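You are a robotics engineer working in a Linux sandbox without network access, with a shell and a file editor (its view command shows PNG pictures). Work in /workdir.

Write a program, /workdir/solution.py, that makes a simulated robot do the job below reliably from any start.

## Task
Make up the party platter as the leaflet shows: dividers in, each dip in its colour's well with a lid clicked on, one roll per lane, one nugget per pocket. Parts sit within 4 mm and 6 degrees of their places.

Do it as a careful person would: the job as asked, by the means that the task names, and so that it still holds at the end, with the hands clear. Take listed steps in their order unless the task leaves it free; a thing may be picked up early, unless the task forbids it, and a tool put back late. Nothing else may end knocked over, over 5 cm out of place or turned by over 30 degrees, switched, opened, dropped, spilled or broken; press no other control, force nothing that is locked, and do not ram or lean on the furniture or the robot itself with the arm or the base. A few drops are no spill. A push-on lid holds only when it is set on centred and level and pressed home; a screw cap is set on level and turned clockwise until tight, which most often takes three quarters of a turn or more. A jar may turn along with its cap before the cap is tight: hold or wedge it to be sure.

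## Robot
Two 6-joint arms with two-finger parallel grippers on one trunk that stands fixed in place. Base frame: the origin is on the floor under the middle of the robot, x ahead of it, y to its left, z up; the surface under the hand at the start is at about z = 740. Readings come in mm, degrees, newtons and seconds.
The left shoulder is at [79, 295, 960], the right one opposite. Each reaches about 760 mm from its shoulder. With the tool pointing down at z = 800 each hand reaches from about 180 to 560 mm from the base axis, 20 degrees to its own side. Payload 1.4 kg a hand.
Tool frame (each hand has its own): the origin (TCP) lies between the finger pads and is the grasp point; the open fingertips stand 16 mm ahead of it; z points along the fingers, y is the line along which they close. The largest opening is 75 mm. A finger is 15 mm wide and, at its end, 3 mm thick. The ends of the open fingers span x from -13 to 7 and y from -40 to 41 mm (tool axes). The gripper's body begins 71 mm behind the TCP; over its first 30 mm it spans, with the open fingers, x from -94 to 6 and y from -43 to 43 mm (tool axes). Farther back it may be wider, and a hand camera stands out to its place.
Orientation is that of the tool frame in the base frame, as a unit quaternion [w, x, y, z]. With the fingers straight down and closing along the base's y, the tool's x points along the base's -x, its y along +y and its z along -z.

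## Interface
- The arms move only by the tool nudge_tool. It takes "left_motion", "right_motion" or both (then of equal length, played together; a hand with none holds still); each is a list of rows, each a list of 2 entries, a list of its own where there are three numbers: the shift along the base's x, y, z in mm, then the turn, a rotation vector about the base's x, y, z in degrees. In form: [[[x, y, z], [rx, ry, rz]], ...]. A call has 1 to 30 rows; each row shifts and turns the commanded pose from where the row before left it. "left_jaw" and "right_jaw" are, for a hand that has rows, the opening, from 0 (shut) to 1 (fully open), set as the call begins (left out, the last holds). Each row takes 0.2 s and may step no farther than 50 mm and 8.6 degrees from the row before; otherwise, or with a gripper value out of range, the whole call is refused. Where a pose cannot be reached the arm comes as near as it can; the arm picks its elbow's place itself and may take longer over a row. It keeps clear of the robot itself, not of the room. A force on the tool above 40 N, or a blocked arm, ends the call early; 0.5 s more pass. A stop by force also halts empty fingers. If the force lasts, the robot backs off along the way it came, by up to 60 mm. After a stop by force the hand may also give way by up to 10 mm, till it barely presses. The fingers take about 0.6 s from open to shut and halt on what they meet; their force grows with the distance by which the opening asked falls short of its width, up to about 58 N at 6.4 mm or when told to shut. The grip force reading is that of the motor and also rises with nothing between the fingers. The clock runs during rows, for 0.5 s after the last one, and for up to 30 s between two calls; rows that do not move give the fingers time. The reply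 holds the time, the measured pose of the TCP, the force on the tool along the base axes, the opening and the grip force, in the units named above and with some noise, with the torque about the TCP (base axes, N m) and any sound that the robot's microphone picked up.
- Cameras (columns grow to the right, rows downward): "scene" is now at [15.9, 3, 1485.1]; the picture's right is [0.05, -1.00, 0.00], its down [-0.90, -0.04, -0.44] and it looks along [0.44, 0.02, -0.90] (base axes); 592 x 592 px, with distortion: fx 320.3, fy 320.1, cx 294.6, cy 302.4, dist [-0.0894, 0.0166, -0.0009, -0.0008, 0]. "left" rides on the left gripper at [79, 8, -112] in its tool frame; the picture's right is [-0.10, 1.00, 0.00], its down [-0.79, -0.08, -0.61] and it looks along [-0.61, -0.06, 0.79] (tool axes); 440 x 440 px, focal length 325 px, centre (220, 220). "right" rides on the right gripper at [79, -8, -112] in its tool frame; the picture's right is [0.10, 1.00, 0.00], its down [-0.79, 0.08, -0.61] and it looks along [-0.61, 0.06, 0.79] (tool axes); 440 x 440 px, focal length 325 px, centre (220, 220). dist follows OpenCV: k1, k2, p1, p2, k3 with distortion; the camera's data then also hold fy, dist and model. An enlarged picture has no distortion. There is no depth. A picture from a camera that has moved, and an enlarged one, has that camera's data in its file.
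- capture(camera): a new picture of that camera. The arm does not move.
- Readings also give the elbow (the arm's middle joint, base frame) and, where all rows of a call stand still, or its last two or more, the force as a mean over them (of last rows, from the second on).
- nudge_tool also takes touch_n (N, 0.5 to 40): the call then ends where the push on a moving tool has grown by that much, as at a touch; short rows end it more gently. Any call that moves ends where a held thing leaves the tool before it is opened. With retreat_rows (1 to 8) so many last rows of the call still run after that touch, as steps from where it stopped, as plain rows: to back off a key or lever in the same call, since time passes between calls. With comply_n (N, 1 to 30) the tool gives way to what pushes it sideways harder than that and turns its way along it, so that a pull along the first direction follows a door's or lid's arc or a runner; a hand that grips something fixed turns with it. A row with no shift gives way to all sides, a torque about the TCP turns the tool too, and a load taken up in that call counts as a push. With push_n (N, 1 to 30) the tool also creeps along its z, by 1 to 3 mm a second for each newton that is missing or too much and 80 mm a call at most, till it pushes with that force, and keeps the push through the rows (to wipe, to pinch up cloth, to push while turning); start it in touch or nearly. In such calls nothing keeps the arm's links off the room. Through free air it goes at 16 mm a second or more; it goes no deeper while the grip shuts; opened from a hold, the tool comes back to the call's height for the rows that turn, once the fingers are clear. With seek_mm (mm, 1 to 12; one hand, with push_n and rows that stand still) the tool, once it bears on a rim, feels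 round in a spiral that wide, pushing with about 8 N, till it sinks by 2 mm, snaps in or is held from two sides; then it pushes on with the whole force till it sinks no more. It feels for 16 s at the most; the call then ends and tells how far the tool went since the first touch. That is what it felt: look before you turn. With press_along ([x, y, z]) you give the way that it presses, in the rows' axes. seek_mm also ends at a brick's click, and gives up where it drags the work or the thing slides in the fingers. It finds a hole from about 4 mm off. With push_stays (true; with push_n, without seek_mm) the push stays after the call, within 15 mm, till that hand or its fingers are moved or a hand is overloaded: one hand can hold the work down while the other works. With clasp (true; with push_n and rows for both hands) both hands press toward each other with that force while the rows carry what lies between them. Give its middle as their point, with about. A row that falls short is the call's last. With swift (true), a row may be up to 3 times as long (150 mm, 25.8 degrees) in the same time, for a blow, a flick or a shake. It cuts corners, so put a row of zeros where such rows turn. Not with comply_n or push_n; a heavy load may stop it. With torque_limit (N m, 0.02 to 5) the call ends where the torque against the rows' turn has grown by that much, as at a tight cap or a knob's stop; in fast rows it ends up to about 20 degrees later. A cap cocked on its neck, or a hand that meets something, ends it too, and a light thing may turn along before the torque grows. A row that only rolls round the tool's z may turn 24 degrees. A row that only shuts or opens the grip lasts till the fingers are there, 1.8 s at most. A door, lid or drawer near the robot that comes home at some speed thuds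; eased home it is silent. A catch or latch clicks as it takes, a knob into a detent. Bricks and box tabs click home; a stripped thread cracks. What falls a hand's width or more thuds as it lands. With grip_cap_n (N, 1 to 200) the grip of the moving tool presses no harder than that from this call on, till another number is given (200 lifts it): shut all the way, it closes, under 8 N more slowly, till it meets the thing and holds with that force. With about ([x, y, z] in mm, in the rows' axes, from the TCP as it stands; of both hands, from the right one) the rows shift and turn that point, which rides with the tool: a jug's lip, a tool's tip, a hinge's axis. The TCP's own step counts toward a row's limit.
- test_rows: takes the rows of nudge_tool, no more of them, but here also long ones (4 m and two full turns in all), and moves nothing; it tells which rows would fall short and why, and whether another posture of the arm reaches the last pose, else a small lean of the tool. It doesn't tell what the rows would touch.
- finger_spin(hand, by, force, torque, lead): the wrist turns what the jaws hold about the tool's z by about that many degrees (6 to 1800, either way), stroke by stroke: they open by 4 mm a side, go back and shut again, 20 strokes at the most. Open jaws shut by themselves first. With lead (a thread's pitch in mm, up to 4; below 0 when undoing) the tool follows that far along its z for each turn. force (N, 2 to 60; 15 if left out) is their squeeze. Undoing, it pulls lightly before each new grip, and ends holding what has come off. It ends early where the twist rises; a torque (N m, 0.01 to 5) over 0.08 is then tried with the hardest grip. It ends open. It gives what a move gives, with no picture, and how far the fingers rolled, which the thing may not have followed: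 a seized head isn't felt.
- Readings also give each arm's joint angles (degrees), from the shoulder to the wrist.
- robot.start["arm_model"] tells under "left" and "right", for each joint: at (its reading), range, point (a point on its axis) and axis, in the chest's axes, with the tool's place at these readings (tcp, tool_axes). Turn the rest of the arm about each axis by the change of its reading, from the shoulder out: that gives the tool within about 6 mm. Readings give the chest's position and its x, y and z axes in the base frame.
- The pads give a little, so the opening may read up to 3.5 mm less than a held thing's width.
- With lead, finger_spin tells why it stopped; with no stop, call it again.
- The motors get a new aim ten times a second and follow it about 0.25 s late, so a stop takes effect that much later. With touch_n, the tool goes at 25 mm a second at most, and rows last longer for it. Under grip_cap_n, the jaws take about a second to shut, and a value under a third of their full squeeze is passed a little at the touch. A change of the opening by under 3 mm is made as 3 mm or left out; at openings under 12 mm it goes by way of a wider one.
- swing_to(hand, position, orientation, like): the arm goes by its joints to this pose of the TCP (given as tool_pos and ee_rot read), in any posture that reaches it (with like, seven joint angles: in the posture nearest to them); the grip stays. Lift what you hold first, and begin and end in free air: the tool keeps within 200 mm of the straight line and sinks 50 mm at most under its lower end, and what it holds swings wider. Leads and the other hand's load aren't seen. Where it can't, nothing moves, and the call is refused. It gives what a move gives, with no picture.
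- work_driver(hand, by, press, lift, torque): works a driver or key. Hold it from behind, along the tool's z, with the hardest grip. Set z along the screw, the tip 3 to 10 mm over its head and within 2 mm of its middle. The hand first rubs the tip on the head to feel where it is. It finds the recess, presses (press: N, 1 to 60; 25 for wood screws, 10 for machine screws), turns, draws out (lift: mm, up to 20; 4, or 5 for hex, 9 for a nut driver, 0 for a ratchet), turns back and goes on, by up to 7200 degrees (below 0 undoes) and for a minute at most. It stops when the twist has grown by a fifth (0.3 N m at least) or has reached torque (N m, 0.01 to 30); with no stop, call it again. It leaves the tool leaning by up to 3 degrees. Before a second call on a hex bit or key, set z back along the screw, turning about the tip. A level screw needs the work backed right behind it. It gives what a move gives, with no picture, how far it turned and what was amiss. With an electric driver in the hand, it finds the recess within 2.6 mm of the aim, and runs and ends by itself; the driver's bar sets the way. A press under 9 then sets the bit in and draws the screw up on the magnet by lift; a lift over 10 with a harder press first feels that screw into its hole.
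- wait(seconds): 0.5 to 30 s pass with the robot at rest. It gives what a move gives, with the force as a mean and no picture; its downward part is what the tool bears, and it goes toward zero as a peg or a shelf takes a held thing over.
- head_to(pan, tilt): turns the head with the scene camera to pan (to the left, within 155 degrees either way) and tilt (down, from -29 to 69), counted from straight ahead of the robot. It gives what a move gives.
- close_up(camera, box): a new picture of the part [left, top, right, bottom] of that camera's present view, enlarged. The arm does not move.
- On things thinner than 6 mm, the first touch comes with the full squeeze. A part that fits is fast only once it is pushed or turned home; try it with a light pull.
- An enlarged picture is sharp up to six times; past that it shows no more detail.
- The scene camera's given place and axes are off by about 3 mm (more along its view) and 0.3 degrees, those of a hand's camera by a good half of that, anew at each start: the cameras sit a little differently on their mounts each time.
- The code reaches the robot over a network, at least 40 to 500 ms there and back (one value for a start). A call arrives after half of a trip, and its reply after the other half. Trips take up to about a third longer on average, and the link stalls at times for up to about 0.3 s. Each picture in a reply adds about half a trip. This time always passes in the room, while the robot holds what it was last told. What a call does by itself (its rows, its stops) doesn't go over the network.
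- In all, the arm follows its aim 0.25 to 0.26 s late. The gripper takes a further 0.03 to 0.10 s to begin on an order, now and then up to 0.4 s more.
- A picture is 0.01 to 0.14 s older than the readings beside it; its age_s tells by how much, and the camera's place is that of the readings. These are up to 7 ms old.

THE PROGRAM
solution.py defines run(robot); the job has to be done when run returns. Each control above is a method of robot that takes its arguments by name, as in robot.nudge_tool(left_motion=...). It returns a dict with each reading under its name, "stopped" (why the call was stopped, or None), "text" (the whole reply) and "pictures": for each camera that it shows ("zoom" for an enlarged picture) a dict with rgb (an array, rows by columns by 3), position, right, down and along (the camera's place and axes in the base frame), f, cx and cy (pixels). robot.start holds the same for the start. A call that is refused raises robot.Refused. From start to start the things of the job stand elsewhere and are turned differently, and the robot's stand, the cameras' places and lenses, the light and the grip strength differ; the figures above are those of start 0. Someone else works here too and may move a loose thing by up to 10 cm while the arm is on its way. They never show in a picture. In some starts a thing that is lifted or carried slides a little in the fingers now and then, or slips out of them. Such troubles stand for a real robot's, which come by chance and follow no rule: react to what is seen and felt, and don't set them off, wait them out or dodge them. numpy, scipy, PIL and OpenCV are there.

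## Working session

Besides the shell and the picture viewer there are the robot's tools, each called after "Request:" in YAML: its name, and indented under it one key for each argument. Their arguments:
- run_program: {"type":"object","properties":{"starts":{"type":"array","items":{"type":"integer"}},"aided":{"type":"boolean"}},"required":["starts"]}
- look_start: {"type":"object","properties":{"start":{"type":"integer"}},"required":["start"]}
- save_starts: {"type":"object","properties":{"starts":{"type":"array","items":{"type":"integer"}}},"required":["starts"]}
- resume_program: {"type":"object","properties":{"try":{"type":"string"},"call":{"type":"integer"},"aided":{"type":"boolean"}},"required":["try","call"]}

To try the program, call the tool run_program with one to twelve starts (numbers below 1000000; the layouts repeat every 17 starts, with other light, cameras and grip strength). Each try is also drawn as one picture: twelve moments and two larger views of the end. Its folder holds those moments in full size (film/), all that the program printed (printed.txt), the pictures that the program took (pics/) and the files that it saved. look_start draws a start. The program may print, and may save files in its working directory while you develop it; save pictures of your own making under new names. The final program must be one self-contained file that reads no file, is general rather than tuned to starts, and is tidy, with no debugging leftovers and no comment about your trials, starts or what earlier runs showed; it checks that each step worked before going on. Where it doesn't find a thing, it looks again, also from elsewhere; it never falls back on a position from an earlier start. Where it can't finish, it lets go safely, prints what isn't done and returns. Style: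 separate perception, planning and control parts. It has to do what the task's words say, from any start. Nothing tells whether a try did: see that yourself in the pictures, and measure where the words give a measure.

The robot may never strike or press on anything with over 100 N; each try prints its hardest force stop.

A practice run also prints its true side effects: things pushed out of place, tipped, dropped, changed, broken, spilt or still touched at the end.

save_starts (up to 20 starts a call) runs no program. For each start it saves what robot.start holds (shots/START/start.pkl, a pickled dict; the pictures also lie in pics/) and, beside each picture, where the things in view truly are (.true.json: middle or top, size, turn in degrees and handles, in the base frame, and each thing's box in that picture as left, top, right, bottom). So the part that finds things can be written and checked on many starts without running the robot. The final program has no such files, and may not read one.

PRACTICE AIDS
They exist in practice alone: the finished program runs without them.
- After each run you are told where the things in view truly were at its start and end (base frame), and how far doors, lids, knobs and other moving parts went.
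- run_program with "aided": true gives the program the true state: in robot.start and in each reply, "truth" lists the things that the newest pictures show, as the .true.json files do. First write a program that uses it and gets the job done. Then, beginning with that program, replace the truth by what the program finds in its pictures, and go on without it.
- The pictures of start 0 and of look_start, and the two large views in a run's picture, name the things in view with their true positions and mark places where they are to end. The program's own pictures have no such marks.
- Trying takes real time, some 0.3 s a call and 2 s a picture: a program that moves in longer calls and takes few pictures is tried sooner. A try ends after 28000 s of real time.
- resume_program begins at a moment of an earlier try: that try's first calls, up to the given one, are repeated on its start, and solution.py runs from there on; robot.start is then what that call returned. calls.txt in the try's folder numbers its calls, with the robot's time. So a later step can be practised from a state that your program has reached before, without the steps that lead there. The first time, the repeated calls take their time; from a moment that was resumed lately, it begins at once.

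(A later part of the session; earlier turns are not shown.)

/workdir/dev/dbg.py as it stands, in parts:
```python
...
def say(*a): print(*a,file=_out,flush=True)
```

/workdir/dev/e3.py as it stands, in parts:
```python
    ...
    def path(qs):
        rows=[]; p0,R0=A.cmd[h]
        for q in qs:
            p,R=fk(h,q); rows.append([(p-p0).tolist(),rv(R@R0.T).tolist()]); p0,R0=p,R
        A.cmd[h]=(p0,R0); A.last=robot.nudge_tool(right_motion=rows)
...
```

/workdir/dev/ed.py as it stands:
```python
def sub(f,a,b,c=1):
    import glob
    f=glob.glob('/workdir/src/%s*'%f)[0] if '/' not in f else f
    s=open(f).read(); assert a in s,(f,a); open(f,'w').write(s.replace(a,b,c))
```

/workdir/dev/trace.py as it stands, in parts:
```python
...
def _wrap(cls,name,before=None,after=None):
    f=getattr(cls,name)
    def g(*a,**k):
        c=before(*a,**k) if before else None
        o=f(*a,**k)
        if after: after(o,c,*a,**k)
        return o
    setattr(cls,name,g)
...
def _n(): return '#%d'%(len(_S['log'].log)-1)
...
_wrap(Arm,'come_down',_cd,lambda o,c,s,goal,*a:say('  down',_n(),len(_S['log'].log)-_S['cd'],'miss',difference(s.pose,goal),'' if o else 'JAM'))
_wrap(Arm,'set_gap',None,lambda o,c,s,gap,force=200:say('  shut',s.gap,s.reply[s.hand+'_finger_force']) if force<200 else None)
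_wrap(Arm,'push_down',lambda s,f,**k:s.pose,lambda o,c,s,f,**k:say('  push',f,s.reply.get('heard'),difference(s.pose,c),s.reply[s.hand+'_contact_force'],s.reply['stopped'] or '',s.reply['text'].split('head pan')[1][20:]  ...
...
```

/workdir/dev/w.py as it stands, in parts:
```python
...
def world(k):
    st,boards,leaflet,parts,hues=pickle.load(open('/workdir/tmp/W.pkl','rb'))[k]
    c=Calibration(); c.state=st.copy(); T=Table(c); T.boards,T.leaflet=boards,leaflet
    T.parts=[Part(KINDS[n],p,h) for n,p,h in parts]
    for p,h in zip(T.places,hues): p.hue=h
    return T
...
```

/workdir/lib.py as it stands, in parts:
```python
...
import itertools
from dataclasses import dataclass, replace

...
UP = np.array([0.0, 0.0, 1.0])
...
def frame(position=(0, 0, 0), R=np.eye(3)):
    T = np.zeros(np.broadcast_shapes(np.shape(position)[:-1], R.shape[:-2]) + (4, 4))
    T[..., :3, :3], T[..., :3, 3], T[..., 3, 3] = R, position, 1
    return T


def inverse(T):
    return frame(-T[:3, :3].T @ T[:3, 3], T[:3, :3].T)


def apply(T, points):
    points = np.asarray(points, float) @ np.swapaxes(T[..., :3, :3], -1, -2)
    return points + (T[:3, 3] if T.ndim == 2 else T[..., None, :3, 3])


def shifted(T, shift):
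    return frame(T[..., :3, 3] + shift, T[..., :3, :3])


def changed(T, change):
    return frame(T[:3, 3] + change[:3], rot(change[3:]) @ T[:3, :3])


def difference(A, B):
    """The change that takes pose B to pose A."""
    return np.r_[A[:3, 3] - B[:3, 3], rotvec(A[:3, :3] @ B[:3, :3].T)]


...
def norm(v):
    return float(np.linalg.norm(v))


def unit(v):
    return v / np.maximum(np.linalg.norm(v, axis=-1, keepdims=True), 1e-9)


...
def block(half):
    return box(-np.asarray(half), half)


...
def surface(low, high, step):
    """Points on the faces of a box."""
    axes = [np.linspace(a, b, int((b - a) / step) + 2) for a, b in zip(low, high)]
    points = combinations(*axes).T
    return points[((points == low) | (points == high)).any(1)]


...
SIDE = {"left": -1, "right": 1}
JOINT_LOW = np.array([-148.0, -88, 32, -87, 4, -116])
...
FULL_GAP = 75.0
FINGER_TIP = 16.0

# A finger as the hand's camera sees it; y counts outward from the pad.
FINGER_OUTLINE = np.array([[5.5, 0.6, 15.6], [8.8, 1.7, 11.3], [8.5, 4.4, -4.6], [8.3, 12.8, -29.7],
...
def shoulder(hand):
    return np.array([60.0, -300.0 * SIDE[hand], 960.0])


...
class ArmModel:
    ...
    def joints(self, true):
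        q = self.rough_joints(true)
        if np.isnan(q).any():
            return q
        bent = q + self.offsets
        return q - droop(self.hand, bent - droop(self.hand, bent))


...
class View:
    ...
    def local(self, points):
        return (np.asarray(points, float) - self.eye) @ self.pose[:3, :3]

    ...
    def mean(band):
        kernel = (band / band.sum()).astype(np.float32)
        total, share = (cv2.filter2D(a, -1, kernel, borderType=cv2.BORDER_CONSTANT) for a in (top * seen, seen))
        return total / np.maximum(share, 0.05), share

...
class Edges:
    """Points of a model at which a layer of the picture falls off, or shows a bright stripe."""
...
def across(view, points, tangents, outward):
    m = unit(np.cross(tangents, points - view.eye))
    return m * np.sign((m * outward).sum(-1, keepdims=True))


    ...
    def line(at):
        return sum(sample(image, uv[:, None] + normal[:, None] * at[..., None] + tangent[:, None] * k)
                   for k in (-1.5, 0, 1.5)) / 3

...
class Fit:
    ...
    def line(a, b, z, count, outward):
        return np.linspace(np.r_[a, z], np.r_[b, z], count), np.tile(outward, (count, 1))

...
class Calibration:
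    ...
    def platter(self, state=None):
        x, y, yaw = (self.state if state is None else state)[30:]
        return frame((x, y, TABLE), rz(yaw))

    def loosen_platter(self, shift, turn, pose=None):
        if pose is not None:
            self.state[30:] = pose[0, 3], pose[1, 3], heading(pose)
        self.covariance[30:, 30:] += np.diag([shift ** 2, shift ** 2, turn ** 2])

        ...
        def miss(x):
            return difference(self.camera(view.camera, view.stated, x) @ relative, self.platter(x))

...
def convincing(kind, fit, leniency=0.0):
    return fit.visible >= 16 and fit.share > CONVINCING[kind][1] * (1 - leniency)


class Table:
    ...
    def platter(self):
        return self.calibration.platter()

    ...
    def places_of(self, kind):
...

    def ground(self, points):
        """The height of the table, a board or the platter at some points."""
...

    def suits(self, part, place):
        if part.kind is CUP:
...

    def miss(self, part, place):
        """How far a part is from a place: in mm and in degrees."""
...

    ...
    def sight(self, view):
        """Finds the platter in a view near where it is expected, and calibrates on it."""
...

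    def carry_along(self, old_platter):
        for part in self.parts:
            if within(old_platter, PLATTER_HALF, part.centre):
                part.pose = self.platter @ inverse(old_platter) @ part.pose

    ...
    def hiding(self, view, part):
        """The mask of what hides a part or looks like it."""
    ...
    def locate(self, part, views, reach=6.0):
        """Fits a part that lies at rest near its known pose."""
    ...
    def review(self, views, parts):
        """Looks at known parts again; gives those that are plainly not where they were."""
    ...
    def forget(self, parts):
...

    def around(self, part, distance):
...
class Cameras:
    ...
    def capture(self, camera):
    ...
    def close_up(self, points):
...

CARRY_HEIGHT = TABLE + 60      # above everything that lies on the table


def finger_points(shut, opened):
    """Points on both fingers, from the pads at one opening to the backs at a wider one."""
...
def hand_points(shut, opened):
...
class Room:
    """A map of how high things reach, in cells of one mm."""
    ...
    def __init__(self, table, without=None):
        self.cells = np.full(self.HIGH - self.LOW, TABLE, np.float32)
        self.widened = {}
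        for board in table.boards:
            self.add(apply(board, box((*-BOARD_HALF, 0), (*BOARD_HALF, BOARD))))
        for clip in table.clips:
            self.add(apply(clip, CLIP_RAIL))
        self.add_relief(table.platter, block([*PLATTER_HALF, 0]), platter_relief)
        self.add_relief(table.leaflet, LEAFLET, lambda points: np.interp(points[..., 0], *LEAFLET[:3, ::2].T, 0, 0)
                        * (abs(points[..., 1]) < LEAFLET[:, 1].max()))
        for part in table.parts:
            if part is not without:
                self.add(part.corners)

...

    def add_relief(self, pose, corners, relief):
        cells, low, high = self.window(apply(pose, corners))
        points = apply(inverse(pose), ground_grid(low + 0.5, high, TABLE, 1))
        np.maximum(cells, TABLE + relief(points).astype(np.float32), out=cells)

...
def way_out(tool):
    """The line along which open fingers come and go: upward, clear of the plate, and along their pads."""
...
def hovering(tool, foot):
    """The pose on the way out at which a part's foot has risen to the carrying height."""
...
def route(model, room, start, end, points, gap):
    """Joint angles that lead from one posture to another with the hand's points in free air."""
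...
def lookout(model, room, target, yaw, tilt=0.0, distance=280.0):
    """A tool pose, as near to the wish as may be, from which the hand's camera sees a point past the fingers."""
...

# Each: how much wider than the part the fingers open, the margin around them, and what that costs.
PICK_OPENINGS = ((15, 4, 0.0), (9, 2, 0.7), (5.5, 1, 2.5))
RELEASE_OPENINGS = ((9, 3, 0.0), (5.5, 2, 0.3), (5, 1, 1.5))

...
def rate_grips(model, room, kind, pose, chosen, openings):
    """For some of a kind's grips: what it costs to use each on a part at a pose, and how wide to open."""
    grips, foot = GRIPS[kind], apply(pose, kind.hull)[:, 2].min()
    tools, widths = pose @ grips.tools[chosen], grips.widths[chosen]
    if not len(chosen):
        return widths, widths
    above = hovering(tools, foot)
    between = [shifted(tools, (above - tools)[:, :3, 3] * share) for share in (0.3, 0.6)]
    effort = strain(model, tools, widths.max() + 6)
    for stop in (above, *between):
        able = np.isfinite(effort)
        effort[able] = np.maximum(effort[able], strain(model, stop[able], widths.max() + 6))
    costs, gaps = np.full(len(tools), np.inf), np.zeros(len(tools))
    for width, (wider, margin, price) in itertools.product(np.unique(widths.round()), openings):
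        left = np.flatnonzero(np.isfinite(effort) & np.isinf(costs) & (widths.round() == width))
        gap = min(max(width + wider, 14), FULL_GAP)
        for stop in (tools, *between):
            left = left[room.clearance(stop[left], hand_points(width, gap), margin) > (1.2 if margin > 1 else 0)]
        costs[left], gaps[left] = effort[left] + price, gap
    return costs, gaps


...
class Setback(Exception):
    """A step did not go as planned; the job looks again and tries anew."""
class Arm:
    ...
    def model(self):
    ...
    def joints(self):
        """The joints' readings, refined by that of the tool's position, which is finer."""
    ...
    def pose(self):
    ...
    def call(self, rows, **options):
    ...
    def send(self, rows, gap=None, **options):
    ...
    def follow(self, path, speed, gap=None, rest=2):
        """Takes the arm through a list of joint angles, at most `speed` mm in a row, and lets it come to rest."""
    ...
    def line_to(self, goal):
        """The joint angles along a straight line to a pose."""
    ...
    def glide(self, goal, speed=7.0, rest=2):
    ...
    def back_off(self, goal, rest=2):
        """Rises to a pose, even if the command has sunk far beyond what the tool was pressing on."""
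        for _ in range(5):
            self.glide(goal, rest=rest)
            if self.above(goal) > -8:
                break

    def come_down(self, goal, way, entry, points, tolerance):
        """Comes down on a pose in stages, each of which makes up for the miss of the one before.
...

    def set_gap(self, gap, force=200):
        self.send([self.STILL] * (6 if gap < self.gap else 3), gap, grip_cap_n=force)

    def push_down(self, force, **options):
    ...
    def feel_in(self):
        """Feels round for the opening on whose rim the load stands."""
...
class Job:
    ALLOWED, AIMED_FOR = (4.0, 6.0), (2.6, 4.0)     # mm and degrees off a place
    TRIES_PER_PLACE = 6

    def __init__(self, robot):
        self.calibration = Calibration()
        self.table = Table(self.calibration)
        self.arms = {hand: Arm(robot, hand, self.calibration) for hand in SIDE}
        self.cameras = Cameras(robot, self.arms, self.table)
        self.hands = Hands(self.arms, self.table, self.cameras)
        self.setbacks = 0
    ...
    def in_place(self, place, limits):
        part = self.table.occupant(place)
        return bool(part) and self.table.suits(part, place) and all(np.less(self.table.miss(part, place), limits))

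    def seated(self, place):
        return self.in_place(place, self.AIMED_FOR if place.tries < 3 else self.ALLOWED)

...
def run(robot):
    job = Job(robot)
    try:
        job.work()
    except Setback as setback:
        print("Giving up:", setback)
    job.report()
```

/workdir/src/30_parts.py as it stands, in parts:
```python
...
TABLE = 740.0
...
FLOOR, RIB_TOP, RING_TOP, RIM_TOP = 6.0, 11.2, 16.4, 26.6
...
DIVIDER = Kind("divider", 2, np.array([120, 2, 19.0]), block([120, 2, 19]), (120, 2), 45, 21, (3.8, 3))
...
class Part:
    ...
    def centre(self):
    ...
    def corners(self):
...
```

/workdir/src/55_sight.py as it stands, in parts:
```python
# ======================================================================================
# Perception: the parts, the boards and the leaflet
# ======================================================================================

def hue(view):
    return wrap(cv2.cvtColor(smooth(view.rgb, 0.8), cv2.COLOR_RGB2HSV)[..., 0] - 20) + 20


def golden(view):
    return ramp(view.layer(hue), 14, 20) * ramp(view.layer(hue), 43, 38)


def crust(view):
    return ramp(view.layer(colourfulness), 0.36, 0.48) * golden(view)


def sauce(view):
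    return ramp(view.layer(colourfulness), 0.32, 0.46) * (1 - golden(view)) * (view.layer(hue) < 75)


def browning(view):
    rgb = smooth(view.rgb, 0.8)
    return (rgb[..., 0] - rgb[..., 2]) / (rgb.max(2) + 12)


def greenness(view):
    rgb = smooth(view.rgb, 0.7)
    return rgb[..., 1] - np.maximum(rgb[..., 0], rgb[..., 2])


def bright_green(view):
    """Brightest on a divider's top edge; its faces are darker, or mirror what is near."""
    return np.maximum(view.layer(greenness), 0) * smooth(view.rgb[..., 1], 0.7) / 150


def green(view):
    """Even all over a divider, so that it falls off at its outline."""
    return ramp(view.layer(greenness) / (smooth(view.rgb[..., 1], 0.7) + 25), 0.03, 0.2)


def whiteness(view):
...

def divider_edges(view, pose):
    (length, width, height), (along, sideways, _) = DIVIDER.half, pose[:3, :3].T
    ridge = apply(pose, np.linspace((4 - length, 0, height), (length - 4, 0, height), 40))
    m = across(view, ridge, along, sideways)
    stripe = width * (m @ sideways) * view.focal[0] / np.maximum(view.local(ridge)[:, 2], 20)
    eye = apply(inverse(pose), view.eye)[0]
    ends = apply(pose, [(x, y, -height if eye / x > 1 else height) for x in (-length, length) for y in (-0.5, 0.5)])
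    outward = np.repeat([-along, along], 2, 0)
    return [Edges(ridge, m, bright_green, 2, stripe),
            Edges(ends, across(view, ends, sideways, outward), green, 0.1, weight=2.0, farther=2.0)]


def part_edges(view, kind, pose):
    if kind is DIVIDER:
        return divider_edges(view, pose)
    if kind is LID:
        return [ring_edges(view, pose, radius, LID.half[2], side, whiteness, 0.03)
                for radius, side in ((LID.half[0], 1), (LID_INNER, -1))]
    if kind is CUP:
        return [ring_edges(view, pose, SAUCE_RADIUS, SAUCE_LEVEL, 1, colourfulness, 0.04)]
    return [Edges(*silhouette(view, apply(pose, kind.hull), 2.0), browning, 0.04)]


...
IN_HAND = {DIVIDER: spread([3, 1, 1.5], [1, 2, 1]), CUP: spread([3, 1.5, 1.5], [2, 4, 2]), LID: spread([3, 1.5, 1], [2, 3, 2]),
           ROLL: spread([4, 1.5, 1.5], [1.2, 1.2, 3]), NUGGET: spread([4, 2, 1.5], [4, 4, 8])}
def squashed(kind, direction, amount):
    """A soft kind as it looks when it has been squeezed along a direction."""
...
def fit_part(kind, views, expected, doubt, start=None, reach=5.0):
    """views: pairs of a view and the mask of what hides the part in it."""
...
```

View /workdir/tmp/a.png

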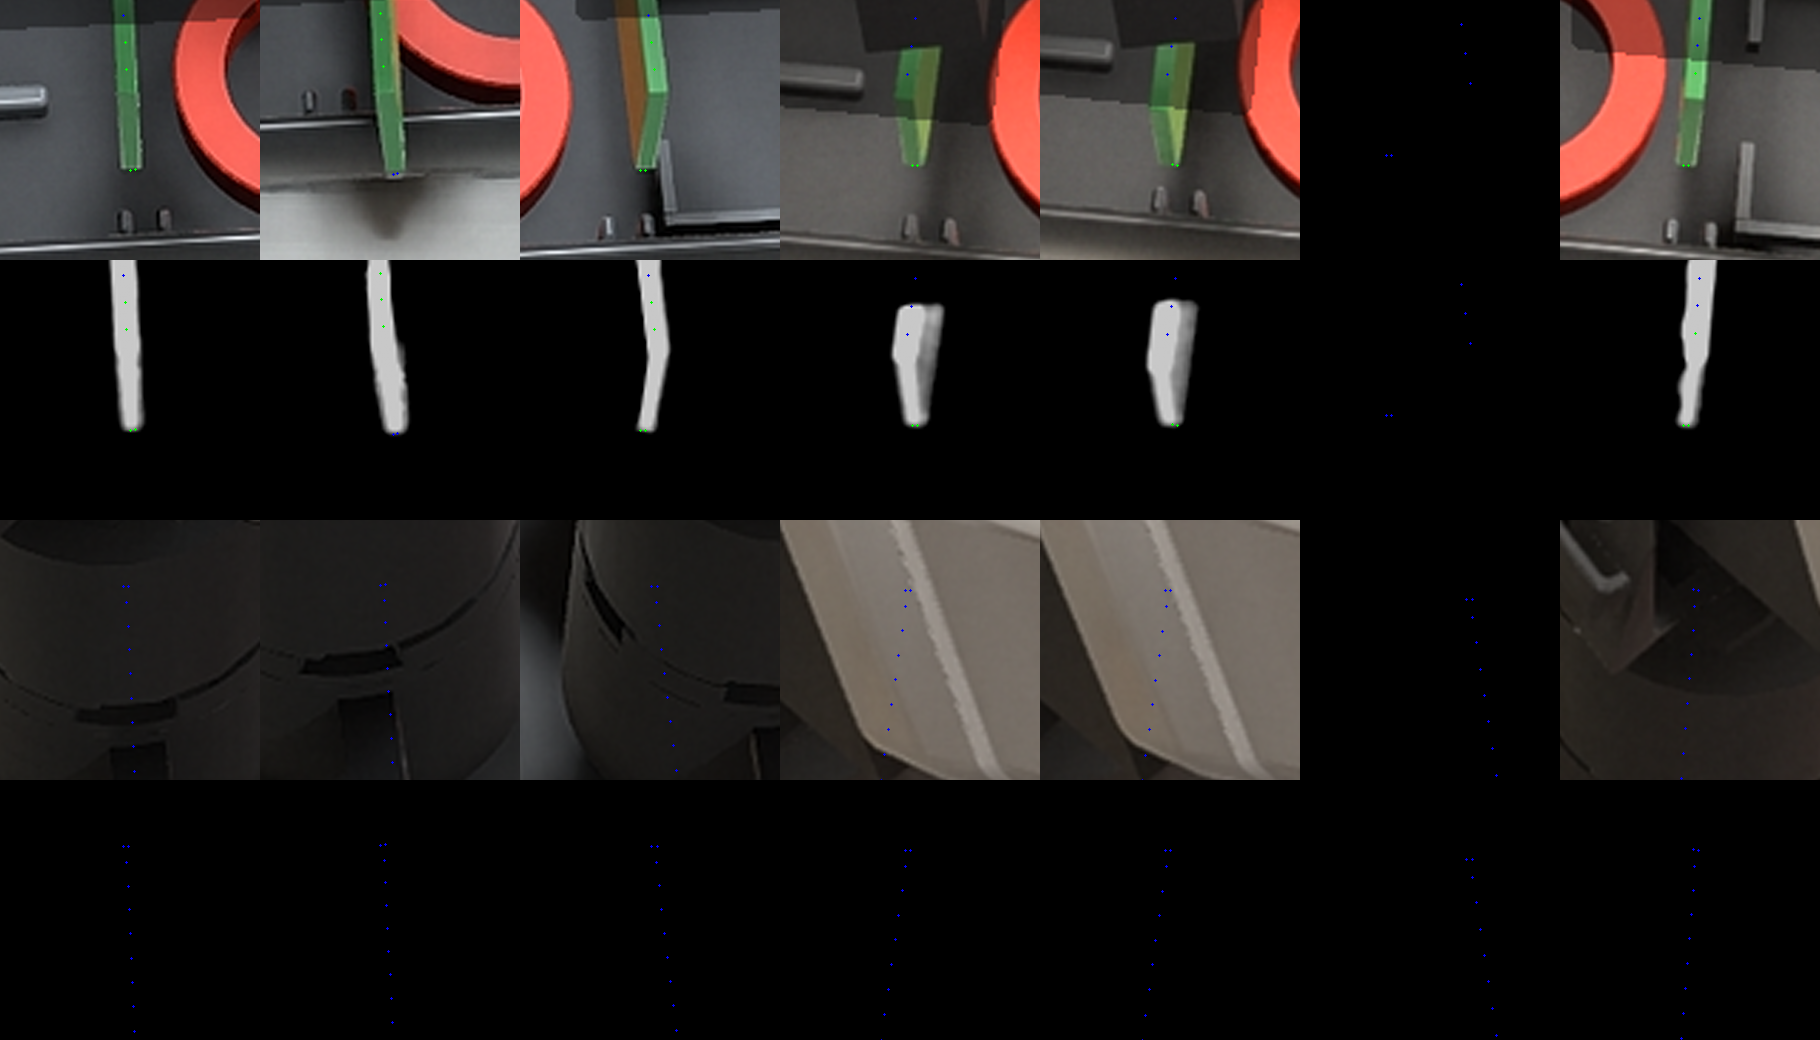

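```bash
cd /workdir && python3 - <<'E'
import sys; sys.path[:0]=['dev']
from ed import *
s=open('src/55_sight.py').read()
a=s.index('def divider_edges'); b=s.index('def part_edges')
s=s[:a]+'''def divider_edges(view, pose):
    """The stripe of the top edge, and the outline of the ends: upright from the side, else a corner."""
    (length, width, height), (along, sideways, upward) = DIVIDER.half, pose[:3, :3].T
    ridge = apply(pose, np.linspace((4 - length, 0, height), (length - 4, 0, height), 40))
    m = across(view, ridge, along, sideways)
    stripe = width * (m @ sideways) * view.focal[0] / np.maximum(view.local(ridge)[:, 2], 20)
    edges, eye = [Edges(ridge, m, bright_green, 2, stripe)], apply(inverse(pose), view.eye)
    for x in (-length, length):
        near = -1 if eye[0] / x > 1 else 1
        if abs(eye[1]) > 0.4 * eye[2]:
            tangent, end = upward, [(x, near * width * np.sign(eye[1]), z) for z in range(-12, 16, 5)]
        else:
            tangent, end = sideways, [(x, y, near * height) for y in (-0.5, 0.5)]
        end = apply(pose, end)
        edges.append(Edges(end, across(view, end, tangent, along * x), green, 0.1, weight=2.0, farther=2.0))
    return edges


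'''+s[b:]
open('src/55_sight.py','w').write(s)
sub('60','''    def carry_along(self, old_platter):''','''    def sight_all(self, views):
        """Those of some views that show the platter, all placed to suit what they tell together."""
        found = [(view, inverse(self.platter) @ view.pose) for view in views if self.sight(view)]
        for view, relative in found:
            view.pose = self.platter @ relative
        return [view for view, _ in found]

    def carry_along(self, old_platter):''')
sub('70','''CARRY_HEIGHT = TABLE + 60      # above everything that lies on the table
''','''CARRY_HEIGHT = TABLE + 60      # above everything that lies on the table
HALF_TABLE = 640.0             # the hands stay within this much to either side of the middle between the boards
''')
sub('70','''        for clip in table.clips:''','''        middle = np.mean([board[1, 3] for board in table.boards])
        for side in (-1, 1):
            self.fence(middle + side * HALF_TABLE, side)
        for clip in table.clips:''')
sub('70','''    def add_relief(self''','''    def fence(self, y, side):
        """Bars everything to one side of a line."""
        self.cells[:, (np.arange(self.LOW[1], self.HIGH[1]) - y) * side > 0] = 2 * TABLE

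    def add_relief(self''')
sub('75','''# Each: how much wider than the part the fingers open, the margin around them, and what that costs.
PICK_OPENINGS = ((15, 4, 0.0), (9, 2, 0.7), (5.5, 1, 2.5))
RELEASE_OPENINGS = ((9, 3, 0.0), (5.5, 2, 0.3), (5, 1, 1.5))''','''# Each: how much wider than the part the fingers open, the margins beside and under them, and what that costs.
PICK_OPENINGS = ((15, 4, 1.8, 0.0), (9, 2, 1.8, 0.7), (5.5, 1, 0.5, 2.5))
RELEASE_OPENINGS = ((9, 3, 2.2, 0.0), (5.5, 2, 2.2, 0.3), (5, 1, 1, 1.8))''')
sub('75','(wider, margin, price) in','(wider, margin, headroom, price) in')
sub('75','margin) > (1.2 if margin > 1 else 0)]','margin) > headroom]')
sub('80','''    def set_gap(self, gap, force=200):
        self.send([self.STILL] * (6 if gap < self.gap else 3), gap, grip_cap_n=force)
''','''    def set_gap(self, gap):
        self.send([self.STILL] * 6, gap)

    def shut(self, force):
        self.send([self.STILL] * 9, 0, grip_cap_n=force)
''')
sub('80','''            self.glide(goal, rest=rest)
            if self.above(goal) > -8:
                break
''','''            self.glide(goal, rest=rest)
            if self.above(goal) > -8:
                return
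        raise Setback(f"the {self.hand} hand does not come free")
''')
open('src/85_handling.py','w').write('''# ======================================================================================
# Control: taking, putting and pressing
# ======================================================================================

PARKED = np.array([-38.0, -8, 97, 72, 90, 0])


@dataclass
class Load:
    """A part in a hand."""
    move: Move
    taken: np.ndarray          # the part in the tool's frame, as it was gripped
    held: np.ndarray           # the same, as last seen
    origin: np.ndarray         # where it was taken from
    gap: float
    goal: np.ndarray           # in the frame of the platter, if it lies on that
    attempts: int = 0


class Hands:
    """Carries out single moves, one arm at a time, and checks each against the cameras and the readings."""
    SETTLE = 6                 # rows that it takes a hand to stand quite still

    def __init__(self, arms, table, cameras):
        self.arms, self.table, self.cameras = arms, table, cameras
        self.load = None

    def other(self, arm):
        return next(other for other in self.arms.values() if other is not arm)

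    # ---- through free air

    def outline(self, arm, gap):
        """Points of a hand and of what it holds, in the tool's frame."""
        points = hand_points(gap, gap)
        if self.load and self.load.move.hand == arm.hand:
            half = self.load.move.part.kind.half
            points = np.vstack([points, apply(self.load.held, surface(-half, half, 20))])
        return points

    def rise(self, arm):
        """Lifts a hand clear of the table; an arm that is nearly straight also draws it in."""
        for _ in range(4):
            tool = arm.pose
            lowest = apply(tool, self.outline(arm, arm.gap))[:, 2].min()
            if lowest > CARRY_HEIGHT - 12:
                return
            inward = unit((shoulder(arm.hand) - tool[:3, 3]) * [1, 1, 0])
            lines = [arm.line_to(shifted(hovering(tool, lowest), inward * pull)) for pull in (0, 15, 40)]
            arm.follow(next((line for line in lines if line[:, 2].min() > min(JOINT_LOW[2], arm.joints[2] - 1)), lines[-1]), 7)
        raise Setback(f"the {arm.hand} hand does not come free")

    def go(self, arm, q, gap=None):
        if np.isnan(q).any():
            raise Setback(f"the {arm.hand} arm does not reach")
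        self.rise(arm)
        room = Room(self.table, without=self.load.move.part if self.load else None)
        widest = max(arm.gap, gap or 0)
        for stops in ([q], [PARKED * [0.3, 1, 1, 1, 1, 1], q]):
            legs = [route(arm.model, room, start, end, self.outline(arm, widest), widest)
                    for start, end in zip([arm.joints, *stops], stops)]
            if all(leg is not None for leg in legs):
                return arm.follow(np.vstack(legs), 25 if self.load else 35, gap, self.SETTLE)
        raise Setback(f"the {arm.hand} arm finds no free way")

    def park(self, arm):
        if abs(arm.joints - PARKED).max() > 4:
            self.go(arm, PARKED)

    def travel(self, arm, tool, gap=None):
        self.park(self.other(arm))
        self.go(arm, arm.model.joints(tool), gap)

    def look_at(self, arm, target, yaw, tilt=0.0, distance=280.0):
        """A view of a point from the hand's camera, if the arm finds a pose for it."""
        tool = lookout(arm.model, Room(self.table), target, yaw, tilt, distance)
        if tool is not None:
            self.travel(arm, tool, FULL_GAP)
            return self.cameras.capture(arm.hand)

    def watch(self, arm, target):
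        """Puts a hand where it sees a point from its own side and leaves room for the other hand there."""
        room, side = Room(self.table), SIDE[arm.hand]
        room.fence(target[1] - side * 100, side)
        tool = lookout(arm.model, room, target, 90 * side, 10, 380)
        self.go(arm, PARKED if tool is None else arm.model.joints(tool), FULL_GAP)

    # ---- the fingers

    def clear_tips(self, arm, narrowest, widest):
        """Lifts a hand a little if its fingertips would scrape the ground between two openings."""
        tips = np.vstack([finger_points(gap, gap + 2) for gap in np.arange(narrowest, widest + 1, 2)])
        for _ in range(2):
            points = apply(arm.pose, tips)
            lack = 0.8 + (self.table.ground(points) - points[:, 2]).max()
            if lack > 0:
                arm.glide(shifted(arm.pose, UP * min(lack + 0.7, 3)), 3)

    def let_go(self, arm, gap):
        """Opens the fingers; where something holds them back, it eases off and tries a little higher."""
        self.clear_tips(arm, arm.gap, gap)
        arm.set_gap(gap)
        if arm.gap < gap - 3:
            arm.set_gap(arm.gap - 1)
            arm.glide(shifted(arm.pose, UP * 4), 3)
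            arm.set_gap(gap)
        self.load = None

    # ---- taking

    def approach(self, move):
        """Brings the hand over a part and looks at it and its neighbours; tells whether it lies as thought."""
        arm, part, before = self.arms[move.hand], move.part, move.part.pose
        self.travel(arm, hovering(part.pose @ move.grip, part.corners[:, 2].min()), move.pick_gap)
        view = self.cameras.capture(arm.hand)
        if self.table.on_platter(part.pose):
            self.table.sight(view)
        fit = self.table.locate(part, [view], 9)
        if not convincing(part.kind, fit, 0.2):
            raise Setback(f"the {part.kind.name} is not where it was")
        part.pose = fit.pose
        doubtful = self.table.review([view], self.table.around(part, 110))
        if doubtful and self.table.review([self.cameras.close_up(part.centre + block([130, 130, 0]))], doubtful):
            raise Setback(f"something near the {part.kind.name} has been moved")
        return norm(difference(part.pose, before)[3:]) < 25

    def take(self, move):
        arm, part, kind = self.arms[move.hand], move.part, move.part.kind
        tool, tips = part.pose @ move.grip, [[0, 0, FINGER_TIP]]
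        above = hovering(tool, part.corners[:, 2].min())
        if abs(arm.gap - move.pick_gap) > 2:
            arm.set_gap(move.pick_gap)
        entry = part.corners[:, 2].max() - apply(tool, tips)[0, 2]
        if not arm.come_down(tool, way_out(tool), entry, tips, min((move.pick_gap - move.width) / 2 - 1, 2)):
            raise Setback(f"the fingers do not get down beside the {kind.name}")
        self.clear_tips(arm, move.width - kind.give, move.pick_gap)
        try:
            arm.shut(kind.grip_force)
            if not max(move.width - kind.give - 8, 1.2) < arm.gap < move.width + 3:
                raise Setback(f"the fingers missed the {kind.name}")
        except Setback:
            arm.set_gap(move.pick_gap)
            raise
        planned = inverse(move.grip)
        held = changed(planned, difference(inverse(arm.pose) @ part.pose, planned) * [1, 0, 1, 0, 1, 0])
        goal = inverse(self.table.platter) @ move.goal if self.table.on_platter(move.goal) else None
        self.load = Load(move, held, held, arm.pose @ held, arm.gap, goal)
        arm.back_off(shifted(arm.pose, (above - tool)[:3, 3]))

    def weigh_up_load(self, views):
        """Measures how the load lies in the hand; tells whether it is still there."""
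        load, part, arm = self.load, self.load.move.part, self.arms[self.load.move.hand]
        tool = views[0].pose @ inverse(arm.model.mount)
        part.pose, kind = tool @ load.held, part.kind
        axes = np.kron(np.eye(2), tool[:3, :3])
        shape = squashed(kind, load.held[1, :3], load.move.width - arm.gap - PAD_GIVE) if kind.give else kind
        fit = fit_part(shape, [(view, self.table.hiding(view, part)) for view in views], tool @ load.taken,
                       axes @ IN_HAND[kind] @ axes.T, part.pose, 7)
        if convincing(kind, fit, 0.3):
            part.pose = fit.pose
        load.held = inverse(arm.pose) @ part.pose
        return arm.gap > max(load.gap - 12, 1.2)

    def check_load(self):
        """Forgets a load that is no longer in the hand."""
        if self.load:
            arm = self.arms[self.load.move.hand]
            arm.call([arm.STILL] * 10)
            if not self.weigh_up_load([self.cameras.capture(arm.hand)]):
                self.table.forget([self.load.move.part])
                self.load = None

    # ---- putting

    def further_views(self, arm, kind):
        """A hand sees too little of a divider: the other hand and the scene camera add to it."""
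        return [self.cameras.capture(self.other(arm).hand), self.cameras.platter()] if kind is DIVIDER else []

    def look_before_putting(self, on_platter):
        part, arm = self.load.move.part, self.arms[self.load.move.hand]
        part.pose = arm.pose @ self.load.held
        own, seen = self.cameras.capture(arm.hand), []
        if on_platter:
            seen = self.table.sight_all([own, *self.further_views(arm, part.kind)])
            if not seen and not self.table.sight(self.cameras.platter()):
                raise Setback("the platter is not where it was")
        if not self.weigh_up_load([own] + [view for view in seen if view is not own]):
            raise Setback(f"the {part.kind.name} slipped out")

    def lower(self, goal):
        """Brings the load down to a pose; tells whether it got there."""
        kind, arm = self.load.move.part.kind, self.arms[self.load.move.hand]
        tool = goal @ inverse(self.load.held)
        ends = apply(self.load.held, [(x * kind.half[0] * (not kind.round), 0, 0) for x in (-1, 1)])
        arm.come_down(tool, way_out(tool), kind.entry, ends, 0.9 if kind is DIVIDER else 1.3)
        if kind is DIVIDER and arm.JAMMED < arm.above(tool) < RING_TOP - FLOOR + 3:
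            arm.feel_in()
        self.table.calibration.loosen_platter(0.25, 0.06)
        return arm.above(tool) < arm.JAMMED + 3 * kind.food

    def put(self, goal):
        """Sets the load down at a pose and draws the hand back."""
        load, part, arm = self.load, self.load.move.part, self.arms[self.load.move.hand]
        relative, on_platter = inverse(self.table.platter) @ goal, self.table.on_platter(goal)
        tool = goal @ inverse(load.held)
        lift = (hovering(tool, goal[2, 3] - part.kind.half[2]) - tool)[:3, 3]
        if part.kind is DIVIDER and on_platter:
            self.watch(self.other(arm), goal[:3, 3])
        else:
            self.park(self.other(arm))
        self.go(arm, arm.model.joints(shifted(tool, lift)))
        for _ in range(5):
            self.look_before_putting(on_platter)
            goal = self.table.platter @ relative if on_platter else goal
            if self.lower(goal):
                break
            arm.back_off(shifted(goal @ inverse(load.held), lift), self.SETTLE)
        else:
            raise Setback(f"the {part.kind.name} does not go in")
        part.pose = arm.pose @ load.held
        self.let_go(arm, max(load.move.release_gap, arm.gap + 6))
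        arm.back_off(shifted(arm.pose, lift), self.SETTLE)

    def check_put(self, move):
        """Sees where a part has come to rest."""
        arm, part, table = self.arms[move.hand], move.part, self.table
        views = [self.cameras.capture(arm.hand)]
        if table.on_platter(part.pose):
            views = table.sight_all(views + self.further_views(arm, part.kind))
        fit = table.locate(part, views)
        if not convincing(part.kind, fit, 0.2):
            raise Setback(f"the {part.kind.name} is not where it was put")
        part.pose = fit.pose

    def press(self, lid, hand, tool):
        """Presses a lid home with shut fingertips; tells whether it clicked."""
        arm, above = self.arms[hand], hovering(tool, lid.centre[2])
        self.travel(arm, above, 0)
        arm.heard = ""
        arm.come_down(shifted(tool, UP), UP, 2, [[0, 0, FINGER_TIP]], 2)
        for force in (12, 22, 30):
            if not arm.heard:
                arm.push_down(force)
        arm.back_off(above)
        self.table.calibration.loosen_platter(0.25, 0.06)
        return "snap" in arm.heard or "click" in arm.heard

    def leave(self):
        """Sets down whatever is still held, back where it came from, and takes both hands away."""
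        if self.load:
            with suppress(Setback):
                self.put(self.load.origin)
        if self.load:
            with suppress(Setback):
                self.set_down_here()
        for arm in self.arms.values():
            with suppress(Setback):
                self.park(arm)

    def set_down_here(self):
        arm = self.arms[self.load.move.hand]
        foot = apply(arm.pose, self.outline(arm, arm.gap))[:, 2].min()
        with suppress(Setback):
            arm.come_down(shifted(arm.pose, UP * (TABLE - foot)), UP, foot - TABLE, [[0, 0, 0]], np.inf)
        self.let_go(arm, self.load.move.pick_gap)


''')
sub('10','from dataclasses import','from contextlib import suppress\nfrom dataclasses import')
sub('20','FINGER_TIP = 16.0\n','FINGER_TIP = 16.0\nPAD_GIVE = 1.0\n')
sub('90','''    ALLOWED, AIMED_FOR = (4.0, 6.0), (2.6, 4.0)     # mm and degrees off a place
''','''    ALLOWED = 4.0, 6.0         # mm and degrees off a place
''')
sub('90','''        return bool(part) and self.table.suits(part, place) and all(np.less(self.table.miss(part, place), limits))
''','''        limits = np.maximum(limits, place.kind.near_enough)
        return bool(part) and self.table.suits(part, place) and all(self.table.miss(part, place) < limits)
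''')
sub('90','''self.in_place(place, self.AIMED_FOR if place.tries < 3 else self.ALLOWED)''','''self.in_place(place, 0 if place.tries < 3 else self.ALLOWED)''')
sub('90','''        print("Giving up:", setback)
''','''        print("Giving up:", setback)
    job.hands.leave()
''')
sub('dev/trace.py',"_wrap(Arm,'set_gap',None,lambda o,c,s,gap,force=200:say('  shut',s.gap,s.reply[s.hand+'_finger_force']) if force<200 else None)",
"""_wrap(Arm,'shut',None,lambda o,c,s,force:say('  shut',s.gap,s.reply[s.hand+'_finger_force']))
_wrap(Arm,'set_gap',None,lambda o,c,s,gap:say('  gap short',_n(),gap,s.gap) if abs(gap-s.gap)>2 else None)
_wrap(Hands,'clear_tips',lambda s,arm,*a:(arm.pose,_n()),lambda o,c,s,arm,*a:say('  tips up',_n(),difference(arm.pose,c[0])[:3]) if _n()!=c[1] else None)
def print(*a):
    import builtins
    if not str(a[0]).startswith('Trying'): builtins.print(*a)""")
E
./build.sh dev/trace.py && python3 - <<'E'
import sys; sys.path[:0]=['/workdir/dev']
from w import *
for k in (0,3,7,14,15,10):
    T=world(k)
    for pl in T.places_of(DIVIDER):
        t=T.goal(pl)[:3,3]; room=Room(T); room.fence(t[1]+100,-1); m=T.calibration.arm('left')
        tool=lookout(m,room,t,-90,10,380); cam=tool@m.mount
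        print(k,t,tool[:3,3]-t,cam[:3,3]-t,m.joints(tool))
E
python3 dev/p1.py 0 3 9 14
```

```text
0 [ 349.0   26.2  765.0] [   8.4  204.7  147.5] [  17.7  326.4  204.2] [  5.4   6.5 112.8  57.1  61.2 -84.8]
0 [349.1 -58.6 765.0] [   8.4  204.7  147.5] [  17.7  326.4  204.2] [ 20.9   8.3 111.1  48.3  62.9 -67.2]
3 [401.7 -29.6 765.0] [  10.0  201.7  146.3] [  17.7  326.4  204.2] [ 13.1  19.5  97.5  55.9  60.6 -74.9]
3 [ 400.3 -114.4  765.0] [  10.0  201.7  146.3] [  17.7  326.4  204.2] [ 25.4  23.4  92.2  50.5  62.7 -61.2]
7 [464.3 -11.2 765.0] [  11.2  202.5  145.1] [  17.7  326.4  204.2] [  7.4  34.4  75.8  66.5  58.0 -78.0]
7 [462.5 -95.9 765.0] [  11.2  202.5  145.1] [  17.7  326.4  204.2] [ 18.3  36.8  72.0  61.6  59.2 -65.5]
14 [ 348.5  150.1  765.0] [-26.6 200.5 146.3] [-39.2 324.5 204.2] [ -20.0    2.0  118.0   64.3   62.9 -101.1]
14 [ 355.8   65.6  765.0] [   8.6  202.1  146.3] [  17.7  326.4  204.2] [ -1.5   7.8 111.6  60.0  62.1 -91.3]
15 [449.2 -24.7 765.0] [  12.0  203.8  145.4] [  17.7  326.4  204.2] [ 11.5  29.5  82.9  60.9  62.2 -77.7]
15 [ 448.9 -109.5  765.0] [  12.0  203.8  145.4] [  17.7  326.4  204.2] [ 22.7  33.4  77.1  56.6  63.9 -65.1]
10 [ 449.2   76.4  765.0] [  11.0  202.4  146.7] [  17.7  326.4  204.2] [ -2.5  32.8  77.9  73.5  62.1 -92.7]
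10 [449.4  -8.4 765.0] [  11.0  202.4  146.7] [  17.7  326.4  204.2] [  9.2  31.8  79.5  66.0  62.3 -79.1]
== layout 0
   NONE roll [array([ 250.3,   89.6])] [array([ 177.6,  399.7])]
   l nugget(487,227)->(349,-152) c2.9 y0 t-20 l0 a0 g35/51/45
   l nugget(314,219)->(427,-94) c3.6 y180 t30 l0 a0 g35/51/41
   l nugget(215,280)->(349,-94) c3.9 y15 t-20 l0 a0 g36/52/46
   l nugget(623,236)->(271,-94) c8.2 y90 t36 l0 a0 g48/63/57
   19 moves 15s
== layout 3
   l roll(194,305)->(325,275)* c8.1 y180 t0 l-18 a0 g28/38/34
   r nugget(312,174)->(398,-207) c3.1 y0 t20 l0 a0 g35/51/45
   r nugget(385,151)->(320,-206) c3.5 y0 t-10 l7 a0 g36/51/41
   l nugget(476,203)->(325,225)* c7.1 y180 t0 l0 a0 g35/51/45
   r nugget(325,225)->(477,-151) c4.7 y0 t36 l0 a0 g35/51/41
   l nugget(615,188)->(399,-149) c4.8 y0 t36 l0 a0 g35/51/41
   r nugget(195,174)->(321,-148) c7.9 y105 t0 l7 a0 g48/64/54
   22 moves 24s
== layout 9
   r nugget(362,220)->(478,-151) c5.3 y0 t42 l0 a0 g35/51/45
   l nugget(565,243)->(400,-151) c4.7 y180 t36 l0 a0 g35/51/45
   l nugget(420,228)->(322,-151) c2.5 y180 t-10 l0 a0 g35/51/45
   l nugget(237,309)->(478,-93) c5.7 y-165 t-30 l0 a0 g36/52/46
   l nugget(294,236)->(400,-93) c3.8 y15 t-10 l0 a0 g36/52/46
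   l nugget(767,246)->(350,250)* c20.5 y-150 t52 l7 a0 g40/56/50
   21 moves 35s
== layout 14
   NONE roll [array([ 244.8,  205.0])] []
   l nugget(578,419)->(281,23) c2.6 y0 t-10 l0 a0 g35/51/41
   19 moves 10s
```

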